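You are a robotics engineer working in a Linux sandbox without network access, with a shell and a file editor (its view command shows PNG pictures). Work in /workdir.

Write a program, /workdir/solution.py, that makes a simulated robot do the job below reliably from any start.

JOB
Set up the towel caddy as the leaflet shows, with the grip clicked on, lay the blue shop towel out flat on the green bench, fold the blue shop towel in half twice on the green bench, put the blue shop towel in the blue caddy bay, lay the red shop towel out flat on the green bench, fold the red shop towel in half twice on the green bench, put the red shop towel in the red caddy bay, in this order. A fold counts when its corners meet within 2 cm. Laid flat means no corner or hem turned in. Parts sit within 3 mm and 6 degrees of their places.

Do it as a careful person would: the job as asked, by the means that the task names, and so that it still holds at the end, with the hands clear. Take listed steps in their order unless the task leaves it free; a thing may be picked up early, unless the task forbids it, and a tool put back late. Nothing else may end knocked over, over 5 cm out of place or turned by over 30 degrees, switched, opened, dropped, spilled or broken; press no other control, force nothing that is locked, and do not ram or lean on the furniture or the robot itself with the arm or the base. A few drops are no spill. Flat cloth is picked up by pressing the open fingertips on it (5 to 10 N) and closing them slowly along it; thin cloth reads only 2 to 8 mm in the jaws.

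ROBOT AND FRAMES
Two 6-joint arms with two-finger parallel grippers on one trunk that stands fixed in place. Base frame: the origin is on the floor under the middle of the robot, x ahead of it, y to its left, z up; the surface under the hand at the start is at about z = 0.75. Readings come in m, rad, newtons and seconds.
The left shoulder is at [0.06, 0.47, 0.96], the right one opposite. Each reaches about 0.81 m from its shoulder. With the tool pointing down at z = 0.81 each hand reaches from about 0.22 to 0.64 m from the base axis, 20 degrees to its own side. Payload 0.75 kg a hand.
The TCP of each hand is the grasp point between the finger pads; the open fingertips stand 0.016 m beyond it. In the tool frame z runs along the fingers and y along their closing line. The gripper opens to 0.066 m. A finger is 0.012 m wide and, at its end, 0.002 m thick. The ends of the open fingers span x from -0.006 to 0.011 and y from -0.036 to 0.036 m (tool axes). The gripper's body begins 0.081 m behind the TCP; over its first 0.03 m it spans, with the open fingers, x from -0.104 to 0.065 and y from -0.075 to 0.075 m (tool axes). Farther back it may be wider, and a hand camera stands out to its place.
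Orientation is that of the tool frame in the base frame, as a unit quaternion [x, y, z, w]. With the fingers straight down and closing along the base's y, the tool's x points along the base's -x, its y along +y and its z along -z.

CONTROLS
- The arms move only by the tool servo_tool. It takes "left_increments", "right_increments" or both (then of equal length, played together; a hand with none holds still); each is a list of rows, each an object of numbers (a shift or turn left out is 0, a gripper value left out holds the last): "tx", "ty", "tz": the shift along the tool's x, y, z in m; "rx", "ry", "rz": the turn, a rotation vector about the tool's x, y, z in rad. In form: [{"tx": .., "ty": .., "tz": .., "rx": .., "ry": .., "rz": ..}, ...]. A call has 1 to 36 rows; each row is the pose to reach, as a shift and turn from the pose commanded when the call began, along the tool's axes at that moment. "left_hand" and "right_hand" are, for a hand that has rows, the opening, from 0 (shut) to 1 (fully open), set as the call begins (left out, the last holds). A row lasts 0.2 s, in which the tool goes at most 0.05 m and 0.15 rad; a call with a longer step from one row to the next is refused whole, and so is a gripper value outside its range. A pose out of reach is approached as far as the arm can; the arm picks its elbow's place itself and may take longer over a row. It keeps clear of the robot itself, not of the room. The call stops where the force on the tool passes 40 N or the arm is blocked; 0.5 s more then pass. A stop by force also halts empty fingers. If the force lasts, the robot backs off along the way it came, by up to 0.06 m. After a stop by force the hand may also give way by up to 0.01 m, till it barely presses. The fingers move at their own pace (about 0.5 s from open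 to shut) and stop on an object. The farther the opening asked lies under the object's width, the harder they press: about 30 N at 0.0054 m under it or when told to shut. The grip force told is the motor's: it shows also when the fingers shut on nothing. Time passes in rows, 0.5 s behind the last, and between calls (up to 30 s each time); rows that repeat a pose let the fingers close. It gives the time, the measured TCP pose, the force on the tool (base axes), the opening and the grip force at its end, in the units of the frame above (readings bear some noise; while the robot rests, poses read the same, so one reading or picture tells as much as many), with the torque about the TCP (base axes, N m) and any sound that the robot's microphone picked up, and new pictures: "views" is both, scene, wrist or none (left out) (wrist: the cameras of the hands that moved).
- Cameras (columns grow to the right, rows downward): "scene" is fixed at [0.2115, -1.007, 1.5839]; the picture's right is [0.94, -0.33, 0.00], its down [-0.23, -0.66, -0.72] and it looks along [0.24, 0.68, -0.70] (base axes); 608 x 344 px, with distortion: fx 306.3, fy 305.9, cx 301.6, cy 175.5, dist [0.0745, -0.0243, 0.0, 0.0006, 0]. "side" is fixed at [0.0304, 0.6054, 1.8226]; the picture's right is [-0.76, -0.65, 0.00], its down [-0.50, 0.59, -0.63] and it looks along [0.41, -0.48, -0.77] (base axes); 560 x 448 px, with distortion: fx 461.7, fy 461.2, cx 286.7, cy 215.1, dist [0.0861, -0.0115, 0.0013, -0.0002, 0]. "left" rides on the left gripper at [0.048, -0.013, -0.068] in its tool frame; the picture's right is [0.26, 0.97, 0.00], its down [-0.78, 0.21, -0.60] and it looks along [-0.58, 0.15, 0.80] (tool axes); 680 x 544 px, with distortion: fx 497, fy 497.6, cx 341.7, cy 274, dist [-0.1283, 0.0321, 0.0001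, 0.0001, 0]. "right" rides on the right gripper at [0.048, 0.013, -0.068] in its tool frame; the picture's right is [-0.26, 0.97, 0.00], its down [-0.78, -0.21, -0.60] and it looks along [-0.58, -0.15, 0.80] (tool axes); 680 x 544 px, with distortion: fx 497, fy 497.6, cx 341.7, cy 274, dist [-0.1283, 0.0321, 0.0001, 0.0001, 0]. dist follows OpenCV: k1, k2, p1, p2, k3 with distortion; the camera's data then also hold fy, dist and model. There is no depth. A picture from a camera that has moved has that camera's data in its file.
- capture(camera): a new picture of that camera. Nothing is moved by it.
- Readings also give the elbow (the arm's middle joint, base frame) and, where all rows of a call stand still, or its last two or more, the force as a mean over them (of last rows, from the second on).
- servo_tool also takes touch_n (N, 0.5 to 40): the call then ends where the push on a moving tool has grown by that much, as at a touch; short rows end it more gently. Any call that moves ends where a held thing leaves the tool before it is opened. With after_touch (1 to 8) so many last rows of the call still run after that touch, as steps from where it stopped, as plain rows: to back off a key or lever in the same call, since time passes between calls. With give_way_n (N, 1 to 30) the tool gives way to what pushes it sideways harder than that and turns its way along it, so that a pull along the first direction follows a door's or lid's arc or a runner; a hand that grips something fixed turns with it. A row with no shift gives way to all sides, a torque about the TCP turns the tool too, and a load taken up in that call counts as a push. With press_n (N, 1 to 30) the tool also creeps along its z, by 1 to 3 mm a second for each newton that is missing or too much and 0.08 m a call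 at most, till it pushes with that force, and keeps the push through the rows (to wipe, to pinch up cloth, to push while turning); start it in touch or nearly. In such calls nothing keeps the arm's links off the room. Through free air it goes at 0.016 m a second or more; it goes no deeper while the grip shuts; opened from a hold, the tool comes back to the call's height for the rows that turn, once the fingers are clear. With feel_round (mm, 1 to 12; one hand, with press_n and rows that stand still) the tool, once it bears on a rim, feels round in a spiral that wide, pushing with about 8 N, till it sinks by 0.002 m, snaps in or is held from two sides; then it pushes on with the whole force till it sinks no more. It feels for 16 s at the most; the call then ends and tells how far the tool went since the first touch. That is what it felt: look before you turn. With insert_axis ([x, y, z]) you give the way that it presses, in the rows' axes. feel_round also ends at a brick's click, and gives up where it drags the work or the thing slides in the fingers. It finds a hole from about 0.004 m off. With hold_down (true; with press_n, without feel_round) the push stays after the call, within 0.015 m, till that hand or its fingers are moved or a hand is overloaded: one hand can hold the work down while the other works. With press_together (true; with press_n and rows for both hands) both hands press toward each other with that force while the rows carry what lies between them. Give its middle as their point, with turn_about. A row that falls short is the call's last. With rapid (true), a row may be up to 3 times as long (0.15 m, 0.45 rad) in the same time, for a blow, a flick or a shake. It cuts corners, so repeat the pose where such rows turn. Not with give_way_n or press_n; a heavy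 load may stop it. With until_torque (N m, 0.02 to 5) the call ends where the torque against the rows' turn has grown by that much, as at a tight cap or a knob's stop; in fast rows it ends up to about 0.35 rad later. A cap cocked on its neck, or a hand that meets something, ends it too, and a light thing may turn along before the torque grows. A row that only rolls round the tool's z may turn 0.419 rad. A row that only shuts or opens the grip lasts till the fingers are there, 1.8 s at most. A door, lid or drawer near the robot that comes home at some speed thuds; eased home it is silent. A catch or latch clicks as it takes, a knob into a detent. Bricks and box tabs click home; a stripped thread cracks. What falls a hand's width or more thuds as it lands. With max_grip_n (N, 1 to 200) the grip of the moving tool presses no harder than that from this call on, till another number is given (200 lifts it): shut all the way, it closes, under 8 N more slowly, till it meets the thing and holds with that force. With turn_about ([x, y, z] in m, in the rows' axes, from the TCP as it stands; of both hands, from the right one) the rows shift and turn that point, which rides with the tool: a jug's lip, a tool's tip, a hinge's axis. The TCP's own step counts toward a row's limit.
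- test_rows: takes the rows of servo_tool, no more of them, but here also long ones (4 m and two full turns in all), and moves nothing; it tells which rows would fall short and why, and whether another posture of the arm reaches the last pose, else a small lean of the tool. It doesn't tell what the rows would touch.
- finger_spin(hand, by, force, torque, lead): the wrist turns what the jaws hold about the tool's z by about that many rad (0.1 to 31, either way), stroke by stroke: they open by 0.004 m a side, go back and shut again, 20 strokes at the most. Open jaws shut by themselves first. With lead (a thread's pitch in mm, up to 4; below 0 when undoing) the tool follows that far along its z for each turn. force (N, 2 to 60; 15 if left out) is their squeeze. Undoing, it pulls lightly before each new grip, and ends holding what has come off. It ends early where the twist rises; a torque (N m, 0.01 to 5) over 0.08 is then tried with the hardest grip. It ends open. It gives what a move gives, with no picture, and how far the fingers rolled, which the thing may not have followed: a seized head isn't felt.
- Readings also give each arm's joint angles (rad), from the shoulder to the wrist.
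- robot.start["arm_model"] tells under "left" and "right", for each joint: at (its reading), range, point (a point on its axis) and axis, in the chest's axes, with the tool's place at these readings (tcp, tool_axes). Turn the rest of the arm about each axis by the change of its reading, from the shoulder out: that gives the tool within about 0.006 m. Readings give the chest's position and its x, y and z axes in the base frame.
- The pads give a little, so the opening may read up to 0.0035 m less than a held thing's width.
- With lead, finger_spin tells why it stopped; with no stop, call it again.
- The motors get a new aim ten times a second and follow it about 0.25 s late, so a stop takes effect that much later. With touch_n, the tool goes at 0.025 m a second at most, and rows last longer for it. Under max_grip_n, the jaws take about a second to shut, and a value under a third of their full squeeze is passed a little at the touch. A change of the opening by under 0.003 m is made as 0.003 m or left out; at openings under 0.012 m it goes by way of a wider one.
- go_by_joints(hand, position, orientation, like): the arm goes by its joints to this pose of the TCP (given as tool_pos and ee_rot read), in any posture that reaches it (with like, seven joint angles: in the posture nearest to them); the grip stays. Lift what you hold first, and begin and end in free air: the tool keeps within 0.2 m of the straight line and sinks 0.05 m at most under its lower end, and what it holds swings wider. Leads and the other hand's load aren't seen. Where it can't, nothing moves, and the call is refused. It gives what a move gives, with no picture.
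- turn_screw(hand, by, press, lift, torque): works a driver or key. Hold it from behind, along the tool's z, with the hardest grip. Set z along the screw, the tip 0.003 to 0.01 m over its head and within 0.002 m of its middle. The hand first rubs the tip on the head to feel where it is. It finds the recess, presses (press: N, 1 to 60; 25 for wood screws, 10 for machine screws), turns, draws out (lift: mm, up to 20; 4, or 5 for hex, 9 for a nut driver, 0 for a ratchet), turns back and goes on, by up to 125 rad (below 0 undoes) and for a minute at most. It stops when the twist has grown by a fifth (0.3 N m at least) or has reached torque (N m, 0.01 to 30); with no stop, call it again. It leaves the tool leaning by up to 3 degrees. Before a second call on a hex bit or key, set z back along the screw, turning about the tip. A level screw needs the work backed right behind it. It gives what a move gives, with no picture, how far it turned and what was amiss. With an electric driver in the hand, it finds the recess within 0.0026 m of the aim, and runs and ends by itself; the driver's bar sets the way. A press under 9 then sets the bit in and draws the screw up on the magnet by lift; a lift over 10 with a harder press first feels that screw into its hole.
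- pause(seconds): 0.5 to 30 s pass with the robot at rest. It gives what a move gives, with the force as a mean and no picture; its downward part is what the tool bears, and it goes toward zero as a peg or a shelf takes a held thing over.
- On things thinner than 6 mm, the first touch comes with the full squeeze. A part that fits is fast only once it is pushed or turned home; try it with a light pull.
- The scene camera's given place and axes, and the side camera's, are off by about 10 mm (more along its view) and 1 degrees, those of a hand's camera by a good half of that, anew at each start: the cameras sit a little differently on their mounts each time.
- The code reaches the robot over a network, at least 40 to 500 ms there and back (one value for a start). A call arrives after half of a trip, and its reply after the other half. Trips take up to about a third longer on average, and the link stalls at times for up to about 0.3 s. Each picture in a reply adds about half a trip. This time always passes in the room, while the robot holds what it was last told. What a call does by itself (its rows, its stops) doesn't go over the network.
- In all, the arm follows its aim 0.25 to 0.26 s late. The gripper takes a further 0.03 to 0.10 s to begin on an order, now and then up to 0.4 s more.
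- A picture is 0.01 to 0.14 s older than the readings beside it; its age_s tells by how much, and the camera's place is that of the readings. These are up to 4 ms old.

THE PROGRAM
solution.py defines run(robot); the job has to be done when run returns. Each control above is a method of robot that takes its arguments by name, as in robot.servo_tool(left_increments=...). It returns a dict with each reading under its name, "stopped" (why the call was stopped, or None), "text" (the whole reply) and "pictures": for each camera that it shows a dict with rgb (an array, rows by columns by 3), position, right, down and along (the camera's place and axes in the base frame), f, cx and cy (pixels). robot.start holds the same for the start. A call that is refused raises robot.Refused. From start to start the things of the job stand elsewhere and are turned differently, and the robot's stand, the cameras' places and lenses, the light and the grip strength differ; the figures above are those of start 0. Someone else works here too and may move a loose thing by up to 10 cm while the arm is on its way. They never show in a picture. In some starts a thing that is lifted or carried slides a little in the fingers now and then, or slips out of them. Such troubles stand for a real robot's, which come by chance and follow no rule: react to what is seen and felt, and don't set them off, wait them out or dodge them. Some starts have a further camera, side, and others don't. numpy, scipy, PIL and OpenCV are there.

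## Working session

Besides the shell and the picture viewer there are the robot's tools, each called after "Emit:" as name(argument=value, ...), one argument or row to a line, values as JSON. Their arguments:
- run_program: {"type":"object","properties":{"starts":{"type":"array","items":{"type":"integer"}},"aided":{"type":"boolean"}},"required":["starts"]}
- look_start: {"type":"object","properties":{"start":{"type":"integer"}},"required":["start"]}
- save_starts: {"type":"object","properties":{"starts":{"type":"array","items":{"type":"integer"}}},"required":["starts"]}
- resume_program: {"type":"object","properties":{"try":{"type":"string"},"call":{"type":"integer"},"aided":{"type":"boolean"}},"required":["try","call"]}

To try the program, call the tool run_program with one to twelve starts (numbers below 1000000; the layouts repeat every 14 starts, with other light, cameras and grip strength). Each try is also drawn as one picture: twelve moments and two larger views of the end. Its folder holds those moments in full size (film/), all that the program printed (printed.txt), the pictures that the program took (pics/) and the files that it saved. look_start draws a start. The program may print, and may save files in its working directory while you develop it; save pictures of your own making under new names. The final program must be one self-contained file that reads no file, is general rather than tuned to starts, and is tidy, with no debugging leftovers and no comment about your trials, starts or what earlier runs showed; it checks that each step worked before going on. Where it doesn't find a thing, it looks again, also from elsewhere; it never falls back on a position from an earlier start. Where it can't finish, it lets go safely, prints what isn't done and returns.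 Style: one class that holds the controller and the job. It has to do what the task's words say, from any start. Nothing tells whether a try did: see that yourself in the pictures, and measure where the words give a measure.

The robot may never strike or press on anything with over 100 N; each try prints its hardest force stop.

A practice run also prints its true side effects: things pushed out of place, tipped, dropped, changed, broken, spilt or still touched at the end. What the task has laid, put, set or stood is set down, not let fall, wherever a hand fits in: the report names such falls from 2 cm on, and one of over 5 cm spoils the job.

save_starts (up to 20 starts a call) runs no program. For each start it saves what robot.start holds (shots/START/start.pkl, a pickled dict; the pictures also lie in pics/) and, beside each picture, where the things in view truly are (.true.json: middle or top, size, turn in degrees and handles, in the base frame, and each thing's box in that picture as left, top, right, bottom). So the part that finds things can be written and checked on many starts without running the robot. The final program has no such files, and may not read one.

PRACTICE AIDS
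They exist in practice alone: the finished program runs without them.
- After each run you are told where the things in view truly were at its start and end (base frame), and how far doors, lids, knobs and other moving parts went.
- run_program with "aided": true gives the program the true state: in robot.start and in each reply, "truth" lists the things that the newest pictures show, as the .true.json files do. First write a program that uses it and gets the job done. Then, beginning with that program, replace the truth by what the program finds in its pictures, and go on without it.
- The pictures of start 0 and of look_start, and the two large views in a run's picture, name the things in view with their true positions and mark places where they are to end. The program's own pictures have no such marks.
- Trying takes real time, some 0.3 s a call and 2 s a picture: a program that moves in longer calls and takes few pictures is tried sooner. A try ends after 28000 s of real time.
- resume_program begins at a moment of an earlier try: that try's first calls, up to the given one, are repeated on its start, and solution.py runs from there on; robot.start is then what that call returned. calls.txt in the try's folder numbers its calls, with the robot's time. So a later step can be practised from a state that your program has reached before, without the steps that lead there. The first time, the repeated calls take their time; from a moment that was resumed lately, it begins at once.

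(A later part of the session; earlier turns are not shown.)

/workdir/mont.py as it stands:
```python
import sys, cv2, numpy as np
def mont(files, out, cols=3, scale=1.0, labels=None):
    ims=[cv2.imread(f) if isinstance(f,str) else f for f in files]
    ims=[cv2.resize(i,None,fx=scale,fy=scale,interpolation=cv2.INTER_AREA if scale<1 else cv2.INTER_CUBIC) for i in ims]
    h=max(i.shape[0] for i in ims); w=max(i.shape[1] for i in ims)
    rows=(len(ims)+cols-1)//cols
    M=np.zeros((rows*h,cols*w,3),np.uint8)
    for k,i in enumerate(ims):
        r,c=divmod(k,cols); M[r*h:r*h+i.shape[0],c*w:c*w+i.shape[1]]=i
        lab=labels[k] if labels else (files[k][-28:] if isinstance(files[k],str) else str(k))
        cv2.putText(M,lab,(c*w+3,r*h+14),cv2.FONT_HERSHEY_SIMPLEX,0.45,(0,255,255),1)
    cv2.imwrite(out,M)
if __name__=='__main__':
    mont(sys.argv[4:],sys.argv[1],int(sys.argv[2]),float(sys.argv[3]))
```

```bash
cd /workdir
python3 - <<'E'
from mont import mont
import glob
fs=[];
for k in (66,67,68,69,70):
    g=[f for f in sorted(glob.glob(f'runs/060_start{k}/o_*.png')) if int(f[-7:-4])>=(121 if k<69 else 105)]; fs+=(g+g[-1:]*3)[:4]
mont(fs,'v/a.png',4,1,[f[14:16]+' '+f[-7:-4] for f in fs])
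E
```

```text
(no output)
```

View /workdir/v/a.png

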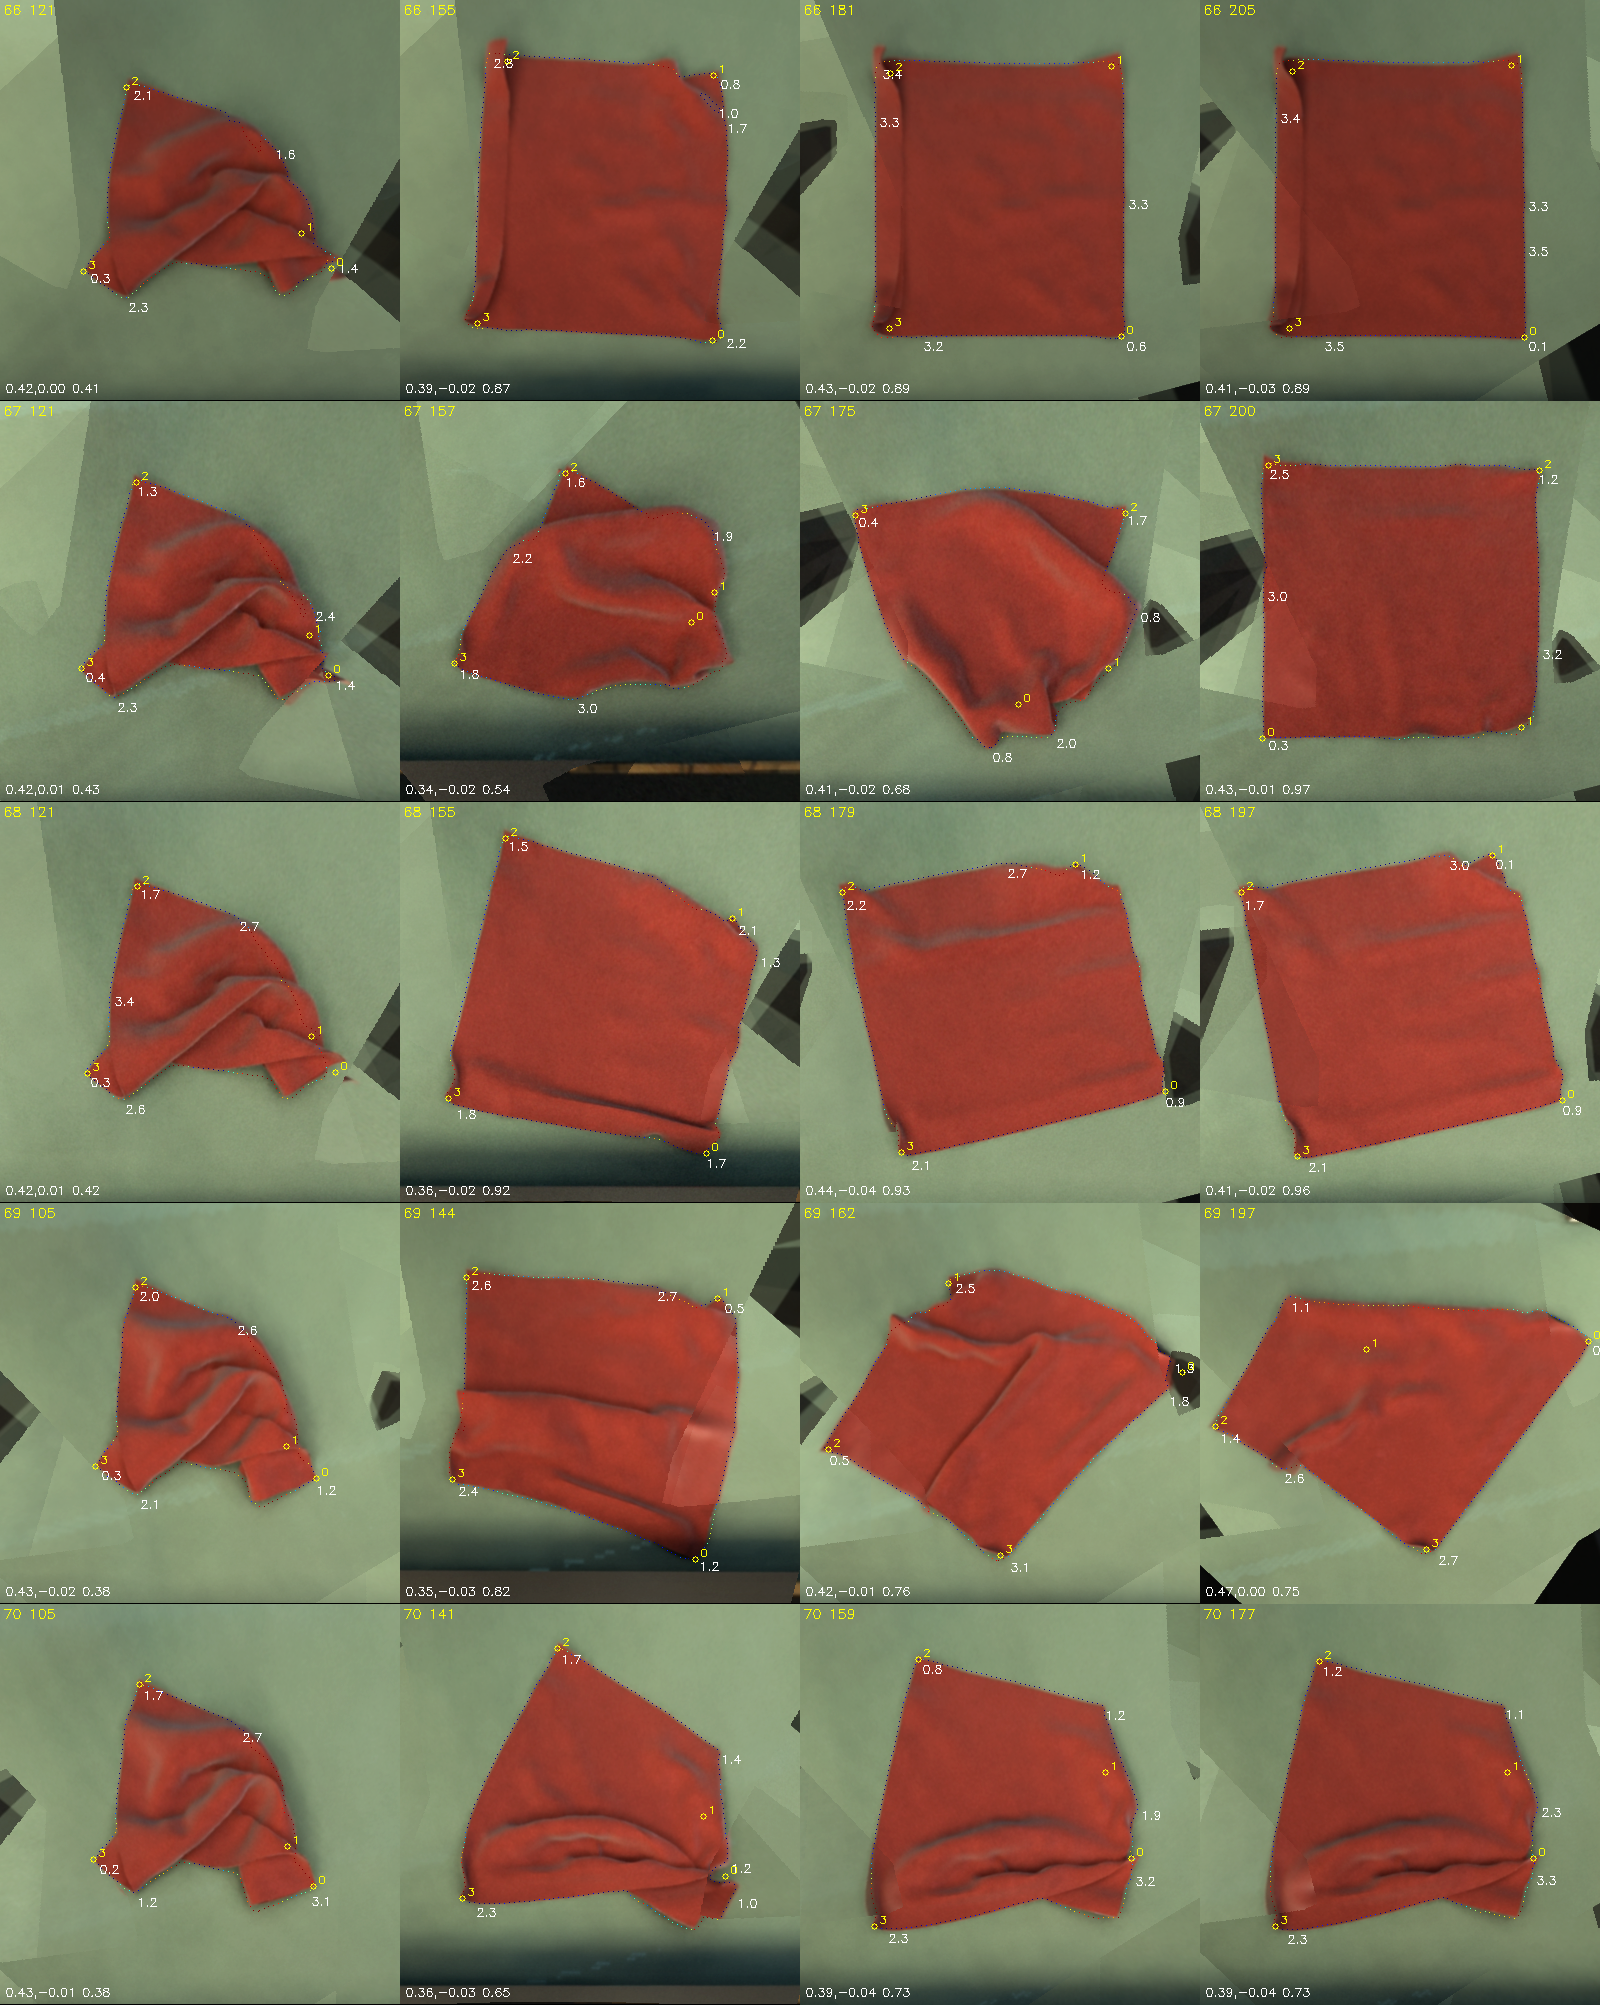

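```bash
cd /workdir; cat > an6.py <<'E'
# follow each corner through fold 2
import sys,glob,re,numpy as np
f=lambda a:str(np.round(a).astype(int).tolist()).replace(' ','')
def arr(l,tag): return np.array(eval('[['+l.split(tag)[1].split('[[',1)[1].lstrip('[').split(']]')[0]+']]'),float)
for d in sorted(glob.glob(f'runs/{sys.argv[1]}*')):
    L=open(d+'/log.txt').read().split('\n')
    for i,l in enumerate(L):
        if 'TRUE plumb' in l and [x for x in L[:i] if 'STATE' in x][-1].endswith(' 1'):
            S=[arr(x,'TRUE') for x in L[:i] if 'SEEN' in x]; Pn=arr([x for x in L[:i] if 'TRUE pinched' in x][-1],'pinched'); P=arr(l,'plumb')
            E=arr([x for x in L[i:] if 'SEEN' in x][0],'TRUE'); A=S[-1]; B=S[-2]
            o=np.argsort(-A[:,0]); far=sorted(o[:2],key=lambda k:-A[k,2]); near=sorted(o[2:],key=lambda k:-A[k,2]); BO,LI=far; TO,UI=near
            sp=[x for x in L[:i] if 'spans' in x][-2:]; mx=np.mean([eval(x[x.rindex('['):])[0] for x in sp]); g=[x for x in L[:i] if 'pinched' in x and 'TRUE' not in x][-1]
            ax=B[BO]-B[TO]; ax/=np.linalg.norm(ax)
            print(d[14:],'z',f(A[[BO,LI,UI,TO],2]),'top-bot before turn',f([(B[BO]-B[LI])@ax,(B[TO]-B[UI])@ax]),'strip x-mid',f(A[[BO,LI,UI,TO],0]-mx),'y',f(A[[BO,LI,UI,TO],1]-A[:,1].mean()),'drawn in',f((Pn-A)[[BO,LI,UI,TO],0]),'plumb z',f(P[[BO,LI,UI,TO],2]),'end',f(E[BO,0]-E[[LI,UI,TO],0]),f(E[[LI,UI,TO],1]-E[BO,1]))
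E
python3 an6.py 059
```

```text
53 z [10,4,1,7] top-bot before turn [-2,-3] strip x-mid [138,141,-132,-136] y [11,9,-9,-10] drawn in [-21,-17,24,26] plumb z [36,26,29,30] end [11,7,13] [3,4,5]
54 z [3,1,1,3] top-bot before turn [7,6] strip x-mid [143,136,-139,-133] y [-4,-6,6,3] drawn in [-33,-30,21,23] plumb z [33,34,11,29] end [1,32,14] [-3,-24,-15]
56 z [3,1,1,4] top-bot before turn [-4,-4] strip x-mid [142,147,-127,-132] y [15,12,-15,-13] drawn in [-27,-22,27,29] plumb z [27,14,30,32] end [17,0,4] [10,-4,-4]
57 z [3,1,1,6] top-bot before turn [-6,-7] strip x-mid [134,141,-134,-140] y [12,9,-9,-11] drawn in [-22,-16,27,29] plumb z [28,13,31,32] end [23,6,11] [9,3,1]
58 z [8,1,1,4] top-bot before turn [-9,-8] strip x-mid [139,147,-128,-134] y [9,7,-6,-10] drawn in [-23,-22,28,28] plumb z [33,24,31,31] end [15,7,10] [4,12,5]
59 z [3,1,1,8] top-bot before turn [-4,-4] strip x-mid [136,140,-134,-138] y [12,8,-10,-10] drawn in [-23,-21,27,30] plumb z [28,13,30,33] end [19,-5,2] [9,-5,-5]
60 z [9,1,1,7] top-bot before turn [-9,-8] strip x-mid [135,144,-129,-137] y [10,8,-10,-8] drawn in [-24,-22,22,26] plumb z [31,16,27,30] end [17,6,7] [8,5,1]
61 z [10,1,1,7] top-bot before turn [-1,-3] strip x-mid [144,146,-126,-130] y [13,11,-13,-12] drawn in [-27,-22,28,29] plumb z [39,29,31,33] end [15,4,20] [0,4,10]
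62 z [3,1,1,6] top-bot before turn [-6,-7] strip x-mid [134,140,-134,-141] y [9,7,-8,-9] drawn in [-20,-17,23,26] plumb z [33,16,32,32] end [23,2,7] [9,4,1]
63 z [9,1,1,8] top-bot before turn [-7,-5] strip x-mid [133,140,-134,-139] y [11,9,-9,-11] drawn in [-24,-18,29,30] plumb z [37,25,30,31] end [14,8,12] [3,9,7]
```

```bash
cd /workdir; ls; wc -l src/*.py; cat src/p0_head.py
```

```text
__pycache__
an.py
an2.py
an3.py
an4.py
an5.py
an6.py
base.py
build.py
cal.pkl
cal2.pkl
dev.py
devrun.py
dry.py
dry2.py
ed.py
exp1.py
exp2.py
exp3.py
exp4.py
exp5.py
fits.pkl
full.py
job.py
lf.sh
lg.sh
mont.py
p7_old.txt
p7_old2.txt
pairs.pkl
pics
pri.pkl
runs
seen.pkl
sh.py
shots
so.py
solution.py
src
ss.py
start0
sv.py
sw.py
t1.py
t10.py
t11.py
t12.py
t13.py
t14.py
t15.py
t16.py
t17.py
t18.py
t19.py
t2.py
t20.py
t21.py
t22.py
t23.py
t24.py
t25.py
t26.py
t27.py
t28.py
t29.py
t3.py
t30.py
t31.py
t32.py
t33.py
t34.py
t35.py
t36.py
t37.py
t4.py
t5.py
t6.py
t7.py
t8.py
t9.py
v
vis.py
  187 src/p0_head.py
   77 src/p1_init.py
  184 src/p2_motion.py
  199 src/p3_vision.py
  115 src/p4_calib.py
  306 src/p5_caddy.py
  126 src/p6_towel_vision.py
  508 src/p7_towel.py
 1702 total
"""Sets up the towel caddy, then flattens, folds and stows the two shop towels.

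World coordinates are the robot's base frame. The caddy's frame has its origin on the bench
under the caddy's middle, u along the caddy toward the RED bay, v to the left and z up.
A pose is a pair (position, rotation matrix).
"""
import itertools
from types import SimpleNamespace

import cv2
import numpy as np
from scipy import ndimage
from scipy.optimize import least_squares
from scipy.spatial.transform import Rotation

HANDS = ("left", "right")
UP = np.array([0.0, 0.0, 1.0])
BENCH_Z = 0.75
JAW = 0.066                      # full opening
FINGERTIP = np.array([0.0039, 0.0, 0.0155])
PAD = FINGERTIP - [0, 0, 0.006]  # where a held part pivots

# Arm: the six live joints among the seven readings, and how stiffly their motors hold (N m/rad).
JOINTS = [0, 1, 3, 4, 5, 6]
STIFFNESS = np.array([80.0, 135.0, 200.0, 30.0, 60.0, 12.0])
ROW_TIME, ROW_SHIFT, ROW_TURN, MAX_ROWS = 0.2, 0.049, 0.147, 36

# Where the hands wait, and their views of the caddy for calibration: the TCP's offset from the
# caddy's middle (m), then yaw, pitch and roll (degrees).
PARKED = {"left": (0.27, 0.40, 1.05), "right": (0.27, -0.45, 1.08)}
CADDY_VIEWS = {
    "right": [(0.04, -0.08, 0.21, 85, 12, 10), (0.01, -0.08, 0.22, 70, -5, 35), (-0.09, 0.12, 0.25, 70, -40, -35),
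              (-0.18, 0.04, 0.19, 5, 35, 10), (-0.09, 0.23, 0.20, -30, 30, -35), (-0.01, 0.14, 0.19, -55, 0, -35),
              (0.06, -0.03, 0.34, -110, -40, -25), (-0.14, -0.01, 0.24, -105, -35, 40)],
    "left": [(0.03, 0.48, 0.22, -120, 40, 35), (-0.10, 0.46, 0.38, -125, 10, 50), (-0.15, 0.33, 0.29, -120, -25, 40),
             (-0.01, 0.39, 0.19, -60, 40, -50), (-0.13, 0.27, 0.27, 0, -35, -50), (-0.13, 0.38, 0.24, 0, -10, -50)]}

# How far the joints' zeros, the camera's place and turn and the shoulder's place and tilt may be off.
CALIBRATION_SPREAD = [0.015] * 3 + [0.06, 0.04, 0.04] + [0.01] * 3 + [0.015] * 3 + [0.005, 0.005, 0.002] + [0.006] * 2

# The caddy, in its own frame.
CADDY_U, CADDY_V, RIM, FLOOR = 0.206, 0.101, 0.045, 0.006
LABELS = {"red": 0.094, "blue": -0.100}
SPARE_SLOT = (0.190, 0.0, FLOOR)

# Looks at the caddy: the place (u, v), the camera's distance and the hand's yaw and pitch (degrees).
SURVEYS = [[(0.10, 0, 0.30, 0, -5), (-0.04, 0, 0.30, 0, -50), (-0.10, 0, 0.28, 0, -28)],
           [(0.08, 0, 0.33, 90, -20), (-0.08, 0, 0.33, 90, -20), (0, 0, 0.33, -80, -20), (0.16, 0, 0.25, 0, -15)],
           [(0, 0, 0.36, 0, -30), (-0.1, 0.2, 0.33, 0, -25), (0.12, 0.2, 0.33, 0, -10), (-0.1, -0.17, 0.3, 0, -25),
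            (0.1, -0.17, 0.3, 0, -10)]]
STANDING = [0.01, 0.01, 0.0002, 0.002, 0.002, 0.1]      # how far a standing part may be from a guess

# The parts, in the leaflet's order. Each is a plate across the caddy with its origin in the middle of
# its foot: half of its outline (v, z), its thickness and how its edges are rounded. hold is the height
# of the fingertips on it and entry its height over the seat where it first meets the caddy. It goes in
# leaning toward +u or -u, so that one edge catches while it slides in from beside its place.
CLIP = dict(outline=[(0.025, 0), (0.025, 0.040)], thick=0.015, rounded=0.0005, hold=0.029, by_ends=True,
            entry=0.030, notch=0.008, feel=2, push=8)
DIVIDER = SimpleNamespace(
    name="divider", colour="brown", outline=[(0.094, 0), (0.094, 0.039), (0.045, 0.060), (0.030, 0.060), (0.030, 0.072)],
    thick=0.008, rounded=0.0, hold=0.050, by_ends=False, pitch=0.0, seat=(0, 0, FLOOR), pause=0.05, entry=0.039,
    notch=0.0, lean=0.26, beside=-0.0025, feel=4, push=4, view=(0.0, 0, 0.27, 0, 5))
GRIP = SimpleNamespace(
    name="grip", colour="grey", outline=[(0.042, 0), (0.042, 0.026)], thick=0.020, rounded=0.003, hold=0.010,
    by_ends=False, pitch=0.0, seat=(0, 0, 0.066), pause=0.0, entry=0.012, notch=0.0, lean=-0.26, beside=-0.003,
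    feel=4, push=28, view=(0.02, 0, 0.27, 0, 5))
PARTS = [DIVIDER, GRIP,
         SimpleNamespace(name="red clip", colour="red", pitch=0.1, seat=(0.203, 0, 0.015), pause=-0.17, lean=-0.26,
                         beside=-0.003, view=(0.15, 0, 0.22, 0, 0), **CLIP),
         SimpleNamespace(name="blue clip", colour="blue", pitch=-0.3, seat=(-0.203, 0, 0.015), pause=0.0, lean=0.26,
                         beside=0.003, view=(-0.15, 0, 0.22, 170, 0), **CLIP)]

# The towels: their side, and the middle of the place where they are laid out and folded.
SIDE = 0.276
WORK = np.array([0.405, -0.015, BENCH_Z])
TOWEL_PLACES = [(0.40, 0.25), WORK[:2], (0.62, 0.05), (0.62, 0.38), (0.28, 0.42), (0.40, -0.38)]
TOWEL_VIEWS = [("right", (0.3, -0.45)), ("left", (0.3, 0.45)), ("left", (-0.5, 0.0))]
INSET = 0.011                    # from a towel's side to the hand on its hem

# Ways of held cloth, along the direction in which it is laid. A hem: its run from the middle of the work
# place and its height. A towel that hangs from its middle, for each fold: run and height as shares of the
# hanging length. LEANS is how far the fingers trail there, so that both halves land alike.
LIFT = [(-0.075, 0.22), (-0.135, 0.31), (-0.17, 0.30)]
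LAY = [(-0.17, 0.27), (-0.12, 0.25), (-0.06, 0.22), (0.0, 0.16), (0.055, 0.085), (0.095, 0.035), (0.135, 0.006)]
DRAPES = [[(0.0, 1.2), (0.16, 1.06), (0.56, 0.97), (0.97, 0.85), (1.33, 0.63), (1.69, 0.33), (1.97, 0.06)],
          [(0.0, 1.27), (0.19, 1.12), (0.67, 1.01), (1.25, 0.87), (1.63, 0.65), (1.97, 0.35), (2.2, 0.07)]]
LEANS = np.array([0.8, 0.8, 0.8, 0.7, 0.5, 0.25, 0.1])
TUNE = SimpleNamespace(bites=(0.040, 0.066), insets=(0.020, 0.020), way=1, lean=1.0, shift=0.0,
                       scoop=0.054, tilt=0.05, force=4, release=0.6, steps=14, passes=3, redo=False, until=3,
                       tease=True, again=False, edge=0.006, ease=(None, None), rise=0.002)

# Where a folded towel waits beside the caddy (v), the way of its spine from there over the caddy's side
# into the bay (v, z), and the looks at the bays.
STAGE = 0.225
STOW = [(0.185, 0.03), (0.15, 0.058), (0.10, 0.064), (0.06, 0.058), (0.025, 0.042), (-0.003, 0.024), (-0.026, 0.013)]
BAY_VIEWS = {colour: [(u, 0, 0.33, 90, -35), (u, 0, 0.33, -135, -35)] for colour, u in LABELS.items()}


class JobError(Exception):
    """A step could not be finished."""


def turn(vector):
    """Rotation matrix of a rotation vector."""
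    return cv2.Rodrigues(np.asarray(vector, float))[0]


def turn_of(matrix):
    """Rotation vector of a rotation matrix."""
    return Rotation.from_matrix(matrix).as_rotvec()


def unit(vector):
    vector = np.asarray(vector, float)
    return vector / (np.linalg.norm(vector, axis=-1, keepdims=True) + 1e-12)


def wrap(angle):
    return (angle + np.pi) % (2 * np.pi) - np.pi


def heading(angle):
    return np.array([np.cos(angle), np.sin(angle), 0.0])


def bearing(vector):
    return float(np.arctan2(vector[1], vector[0]))


def at(point, height):
    """The point above the bench at this height."""
    return np.array([point[0], point[1], BENCH_Z + height])


def hand_down(yaw, pitch=0.0, roll=0.0):
    """Fingers down, the camera looking toward yaw; pitch leans them ahead, roll to the left."""
    return turn([0, 0, yaw]) @ turn([0, -pitch, 0]) @ turn([roll, 0, 0]) @ np.diag([-1.0, 1.0, -1.0])


def fingertips_at(point, rotation):
    """The tool's pose that puts the fingertips at the point."""
    return np.asarray(point, float) - rotation @ FINGERTIP, rotation


def fingertips_of(pose):
    return pose[0] + pose[1] @ FINGERTIP


def fingertips_over(point, rotation, height=0.0):
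    """The tool's pose with the fingertips over the point and their lowest corner at this height."""
    return fingertips_at(at(point, height + 0.005 * abs(rotation[2, 0])), rotation)


def body_of(pose):
    """The corners of a box round the gripper's body."""
    return pose[0] + np.array(list(itertools.product((-0.105, 0.07), (-0.075, 0.075), (-0.081, -0.14)))) @ pose[1].T


def placed(u=0.0, v=0.0, z=0.0):
    return np.array([u, v, z], float), np.eye(3)


def raised(pose, height):
    return pose[0] + height * UP, pose[1]


def compose(a, b):
    return a[0] + a[1] @ b[0], a[1] @ b[1]


def invert(a):
    return -a[1].T @ a[0], a[1].T


def blend(a, b, share):
    return a[0] + share * (b[0] - a[0]), turn(share * turn_of(b[1] @ a[1].T)) @ a[1]


def nudge(pose, step):
    """The pose shifted and turned in place by a six-vector in the outer frame."""
    return pose[0] + step[:3], turn(step[3:]) @ pose[1]


def gap(a, b):
    """The six-vector that nudges pose a into pose b."""
    return np.r_[b[0] - a[0], turn_of(b[1] @ a[1].T)]
```

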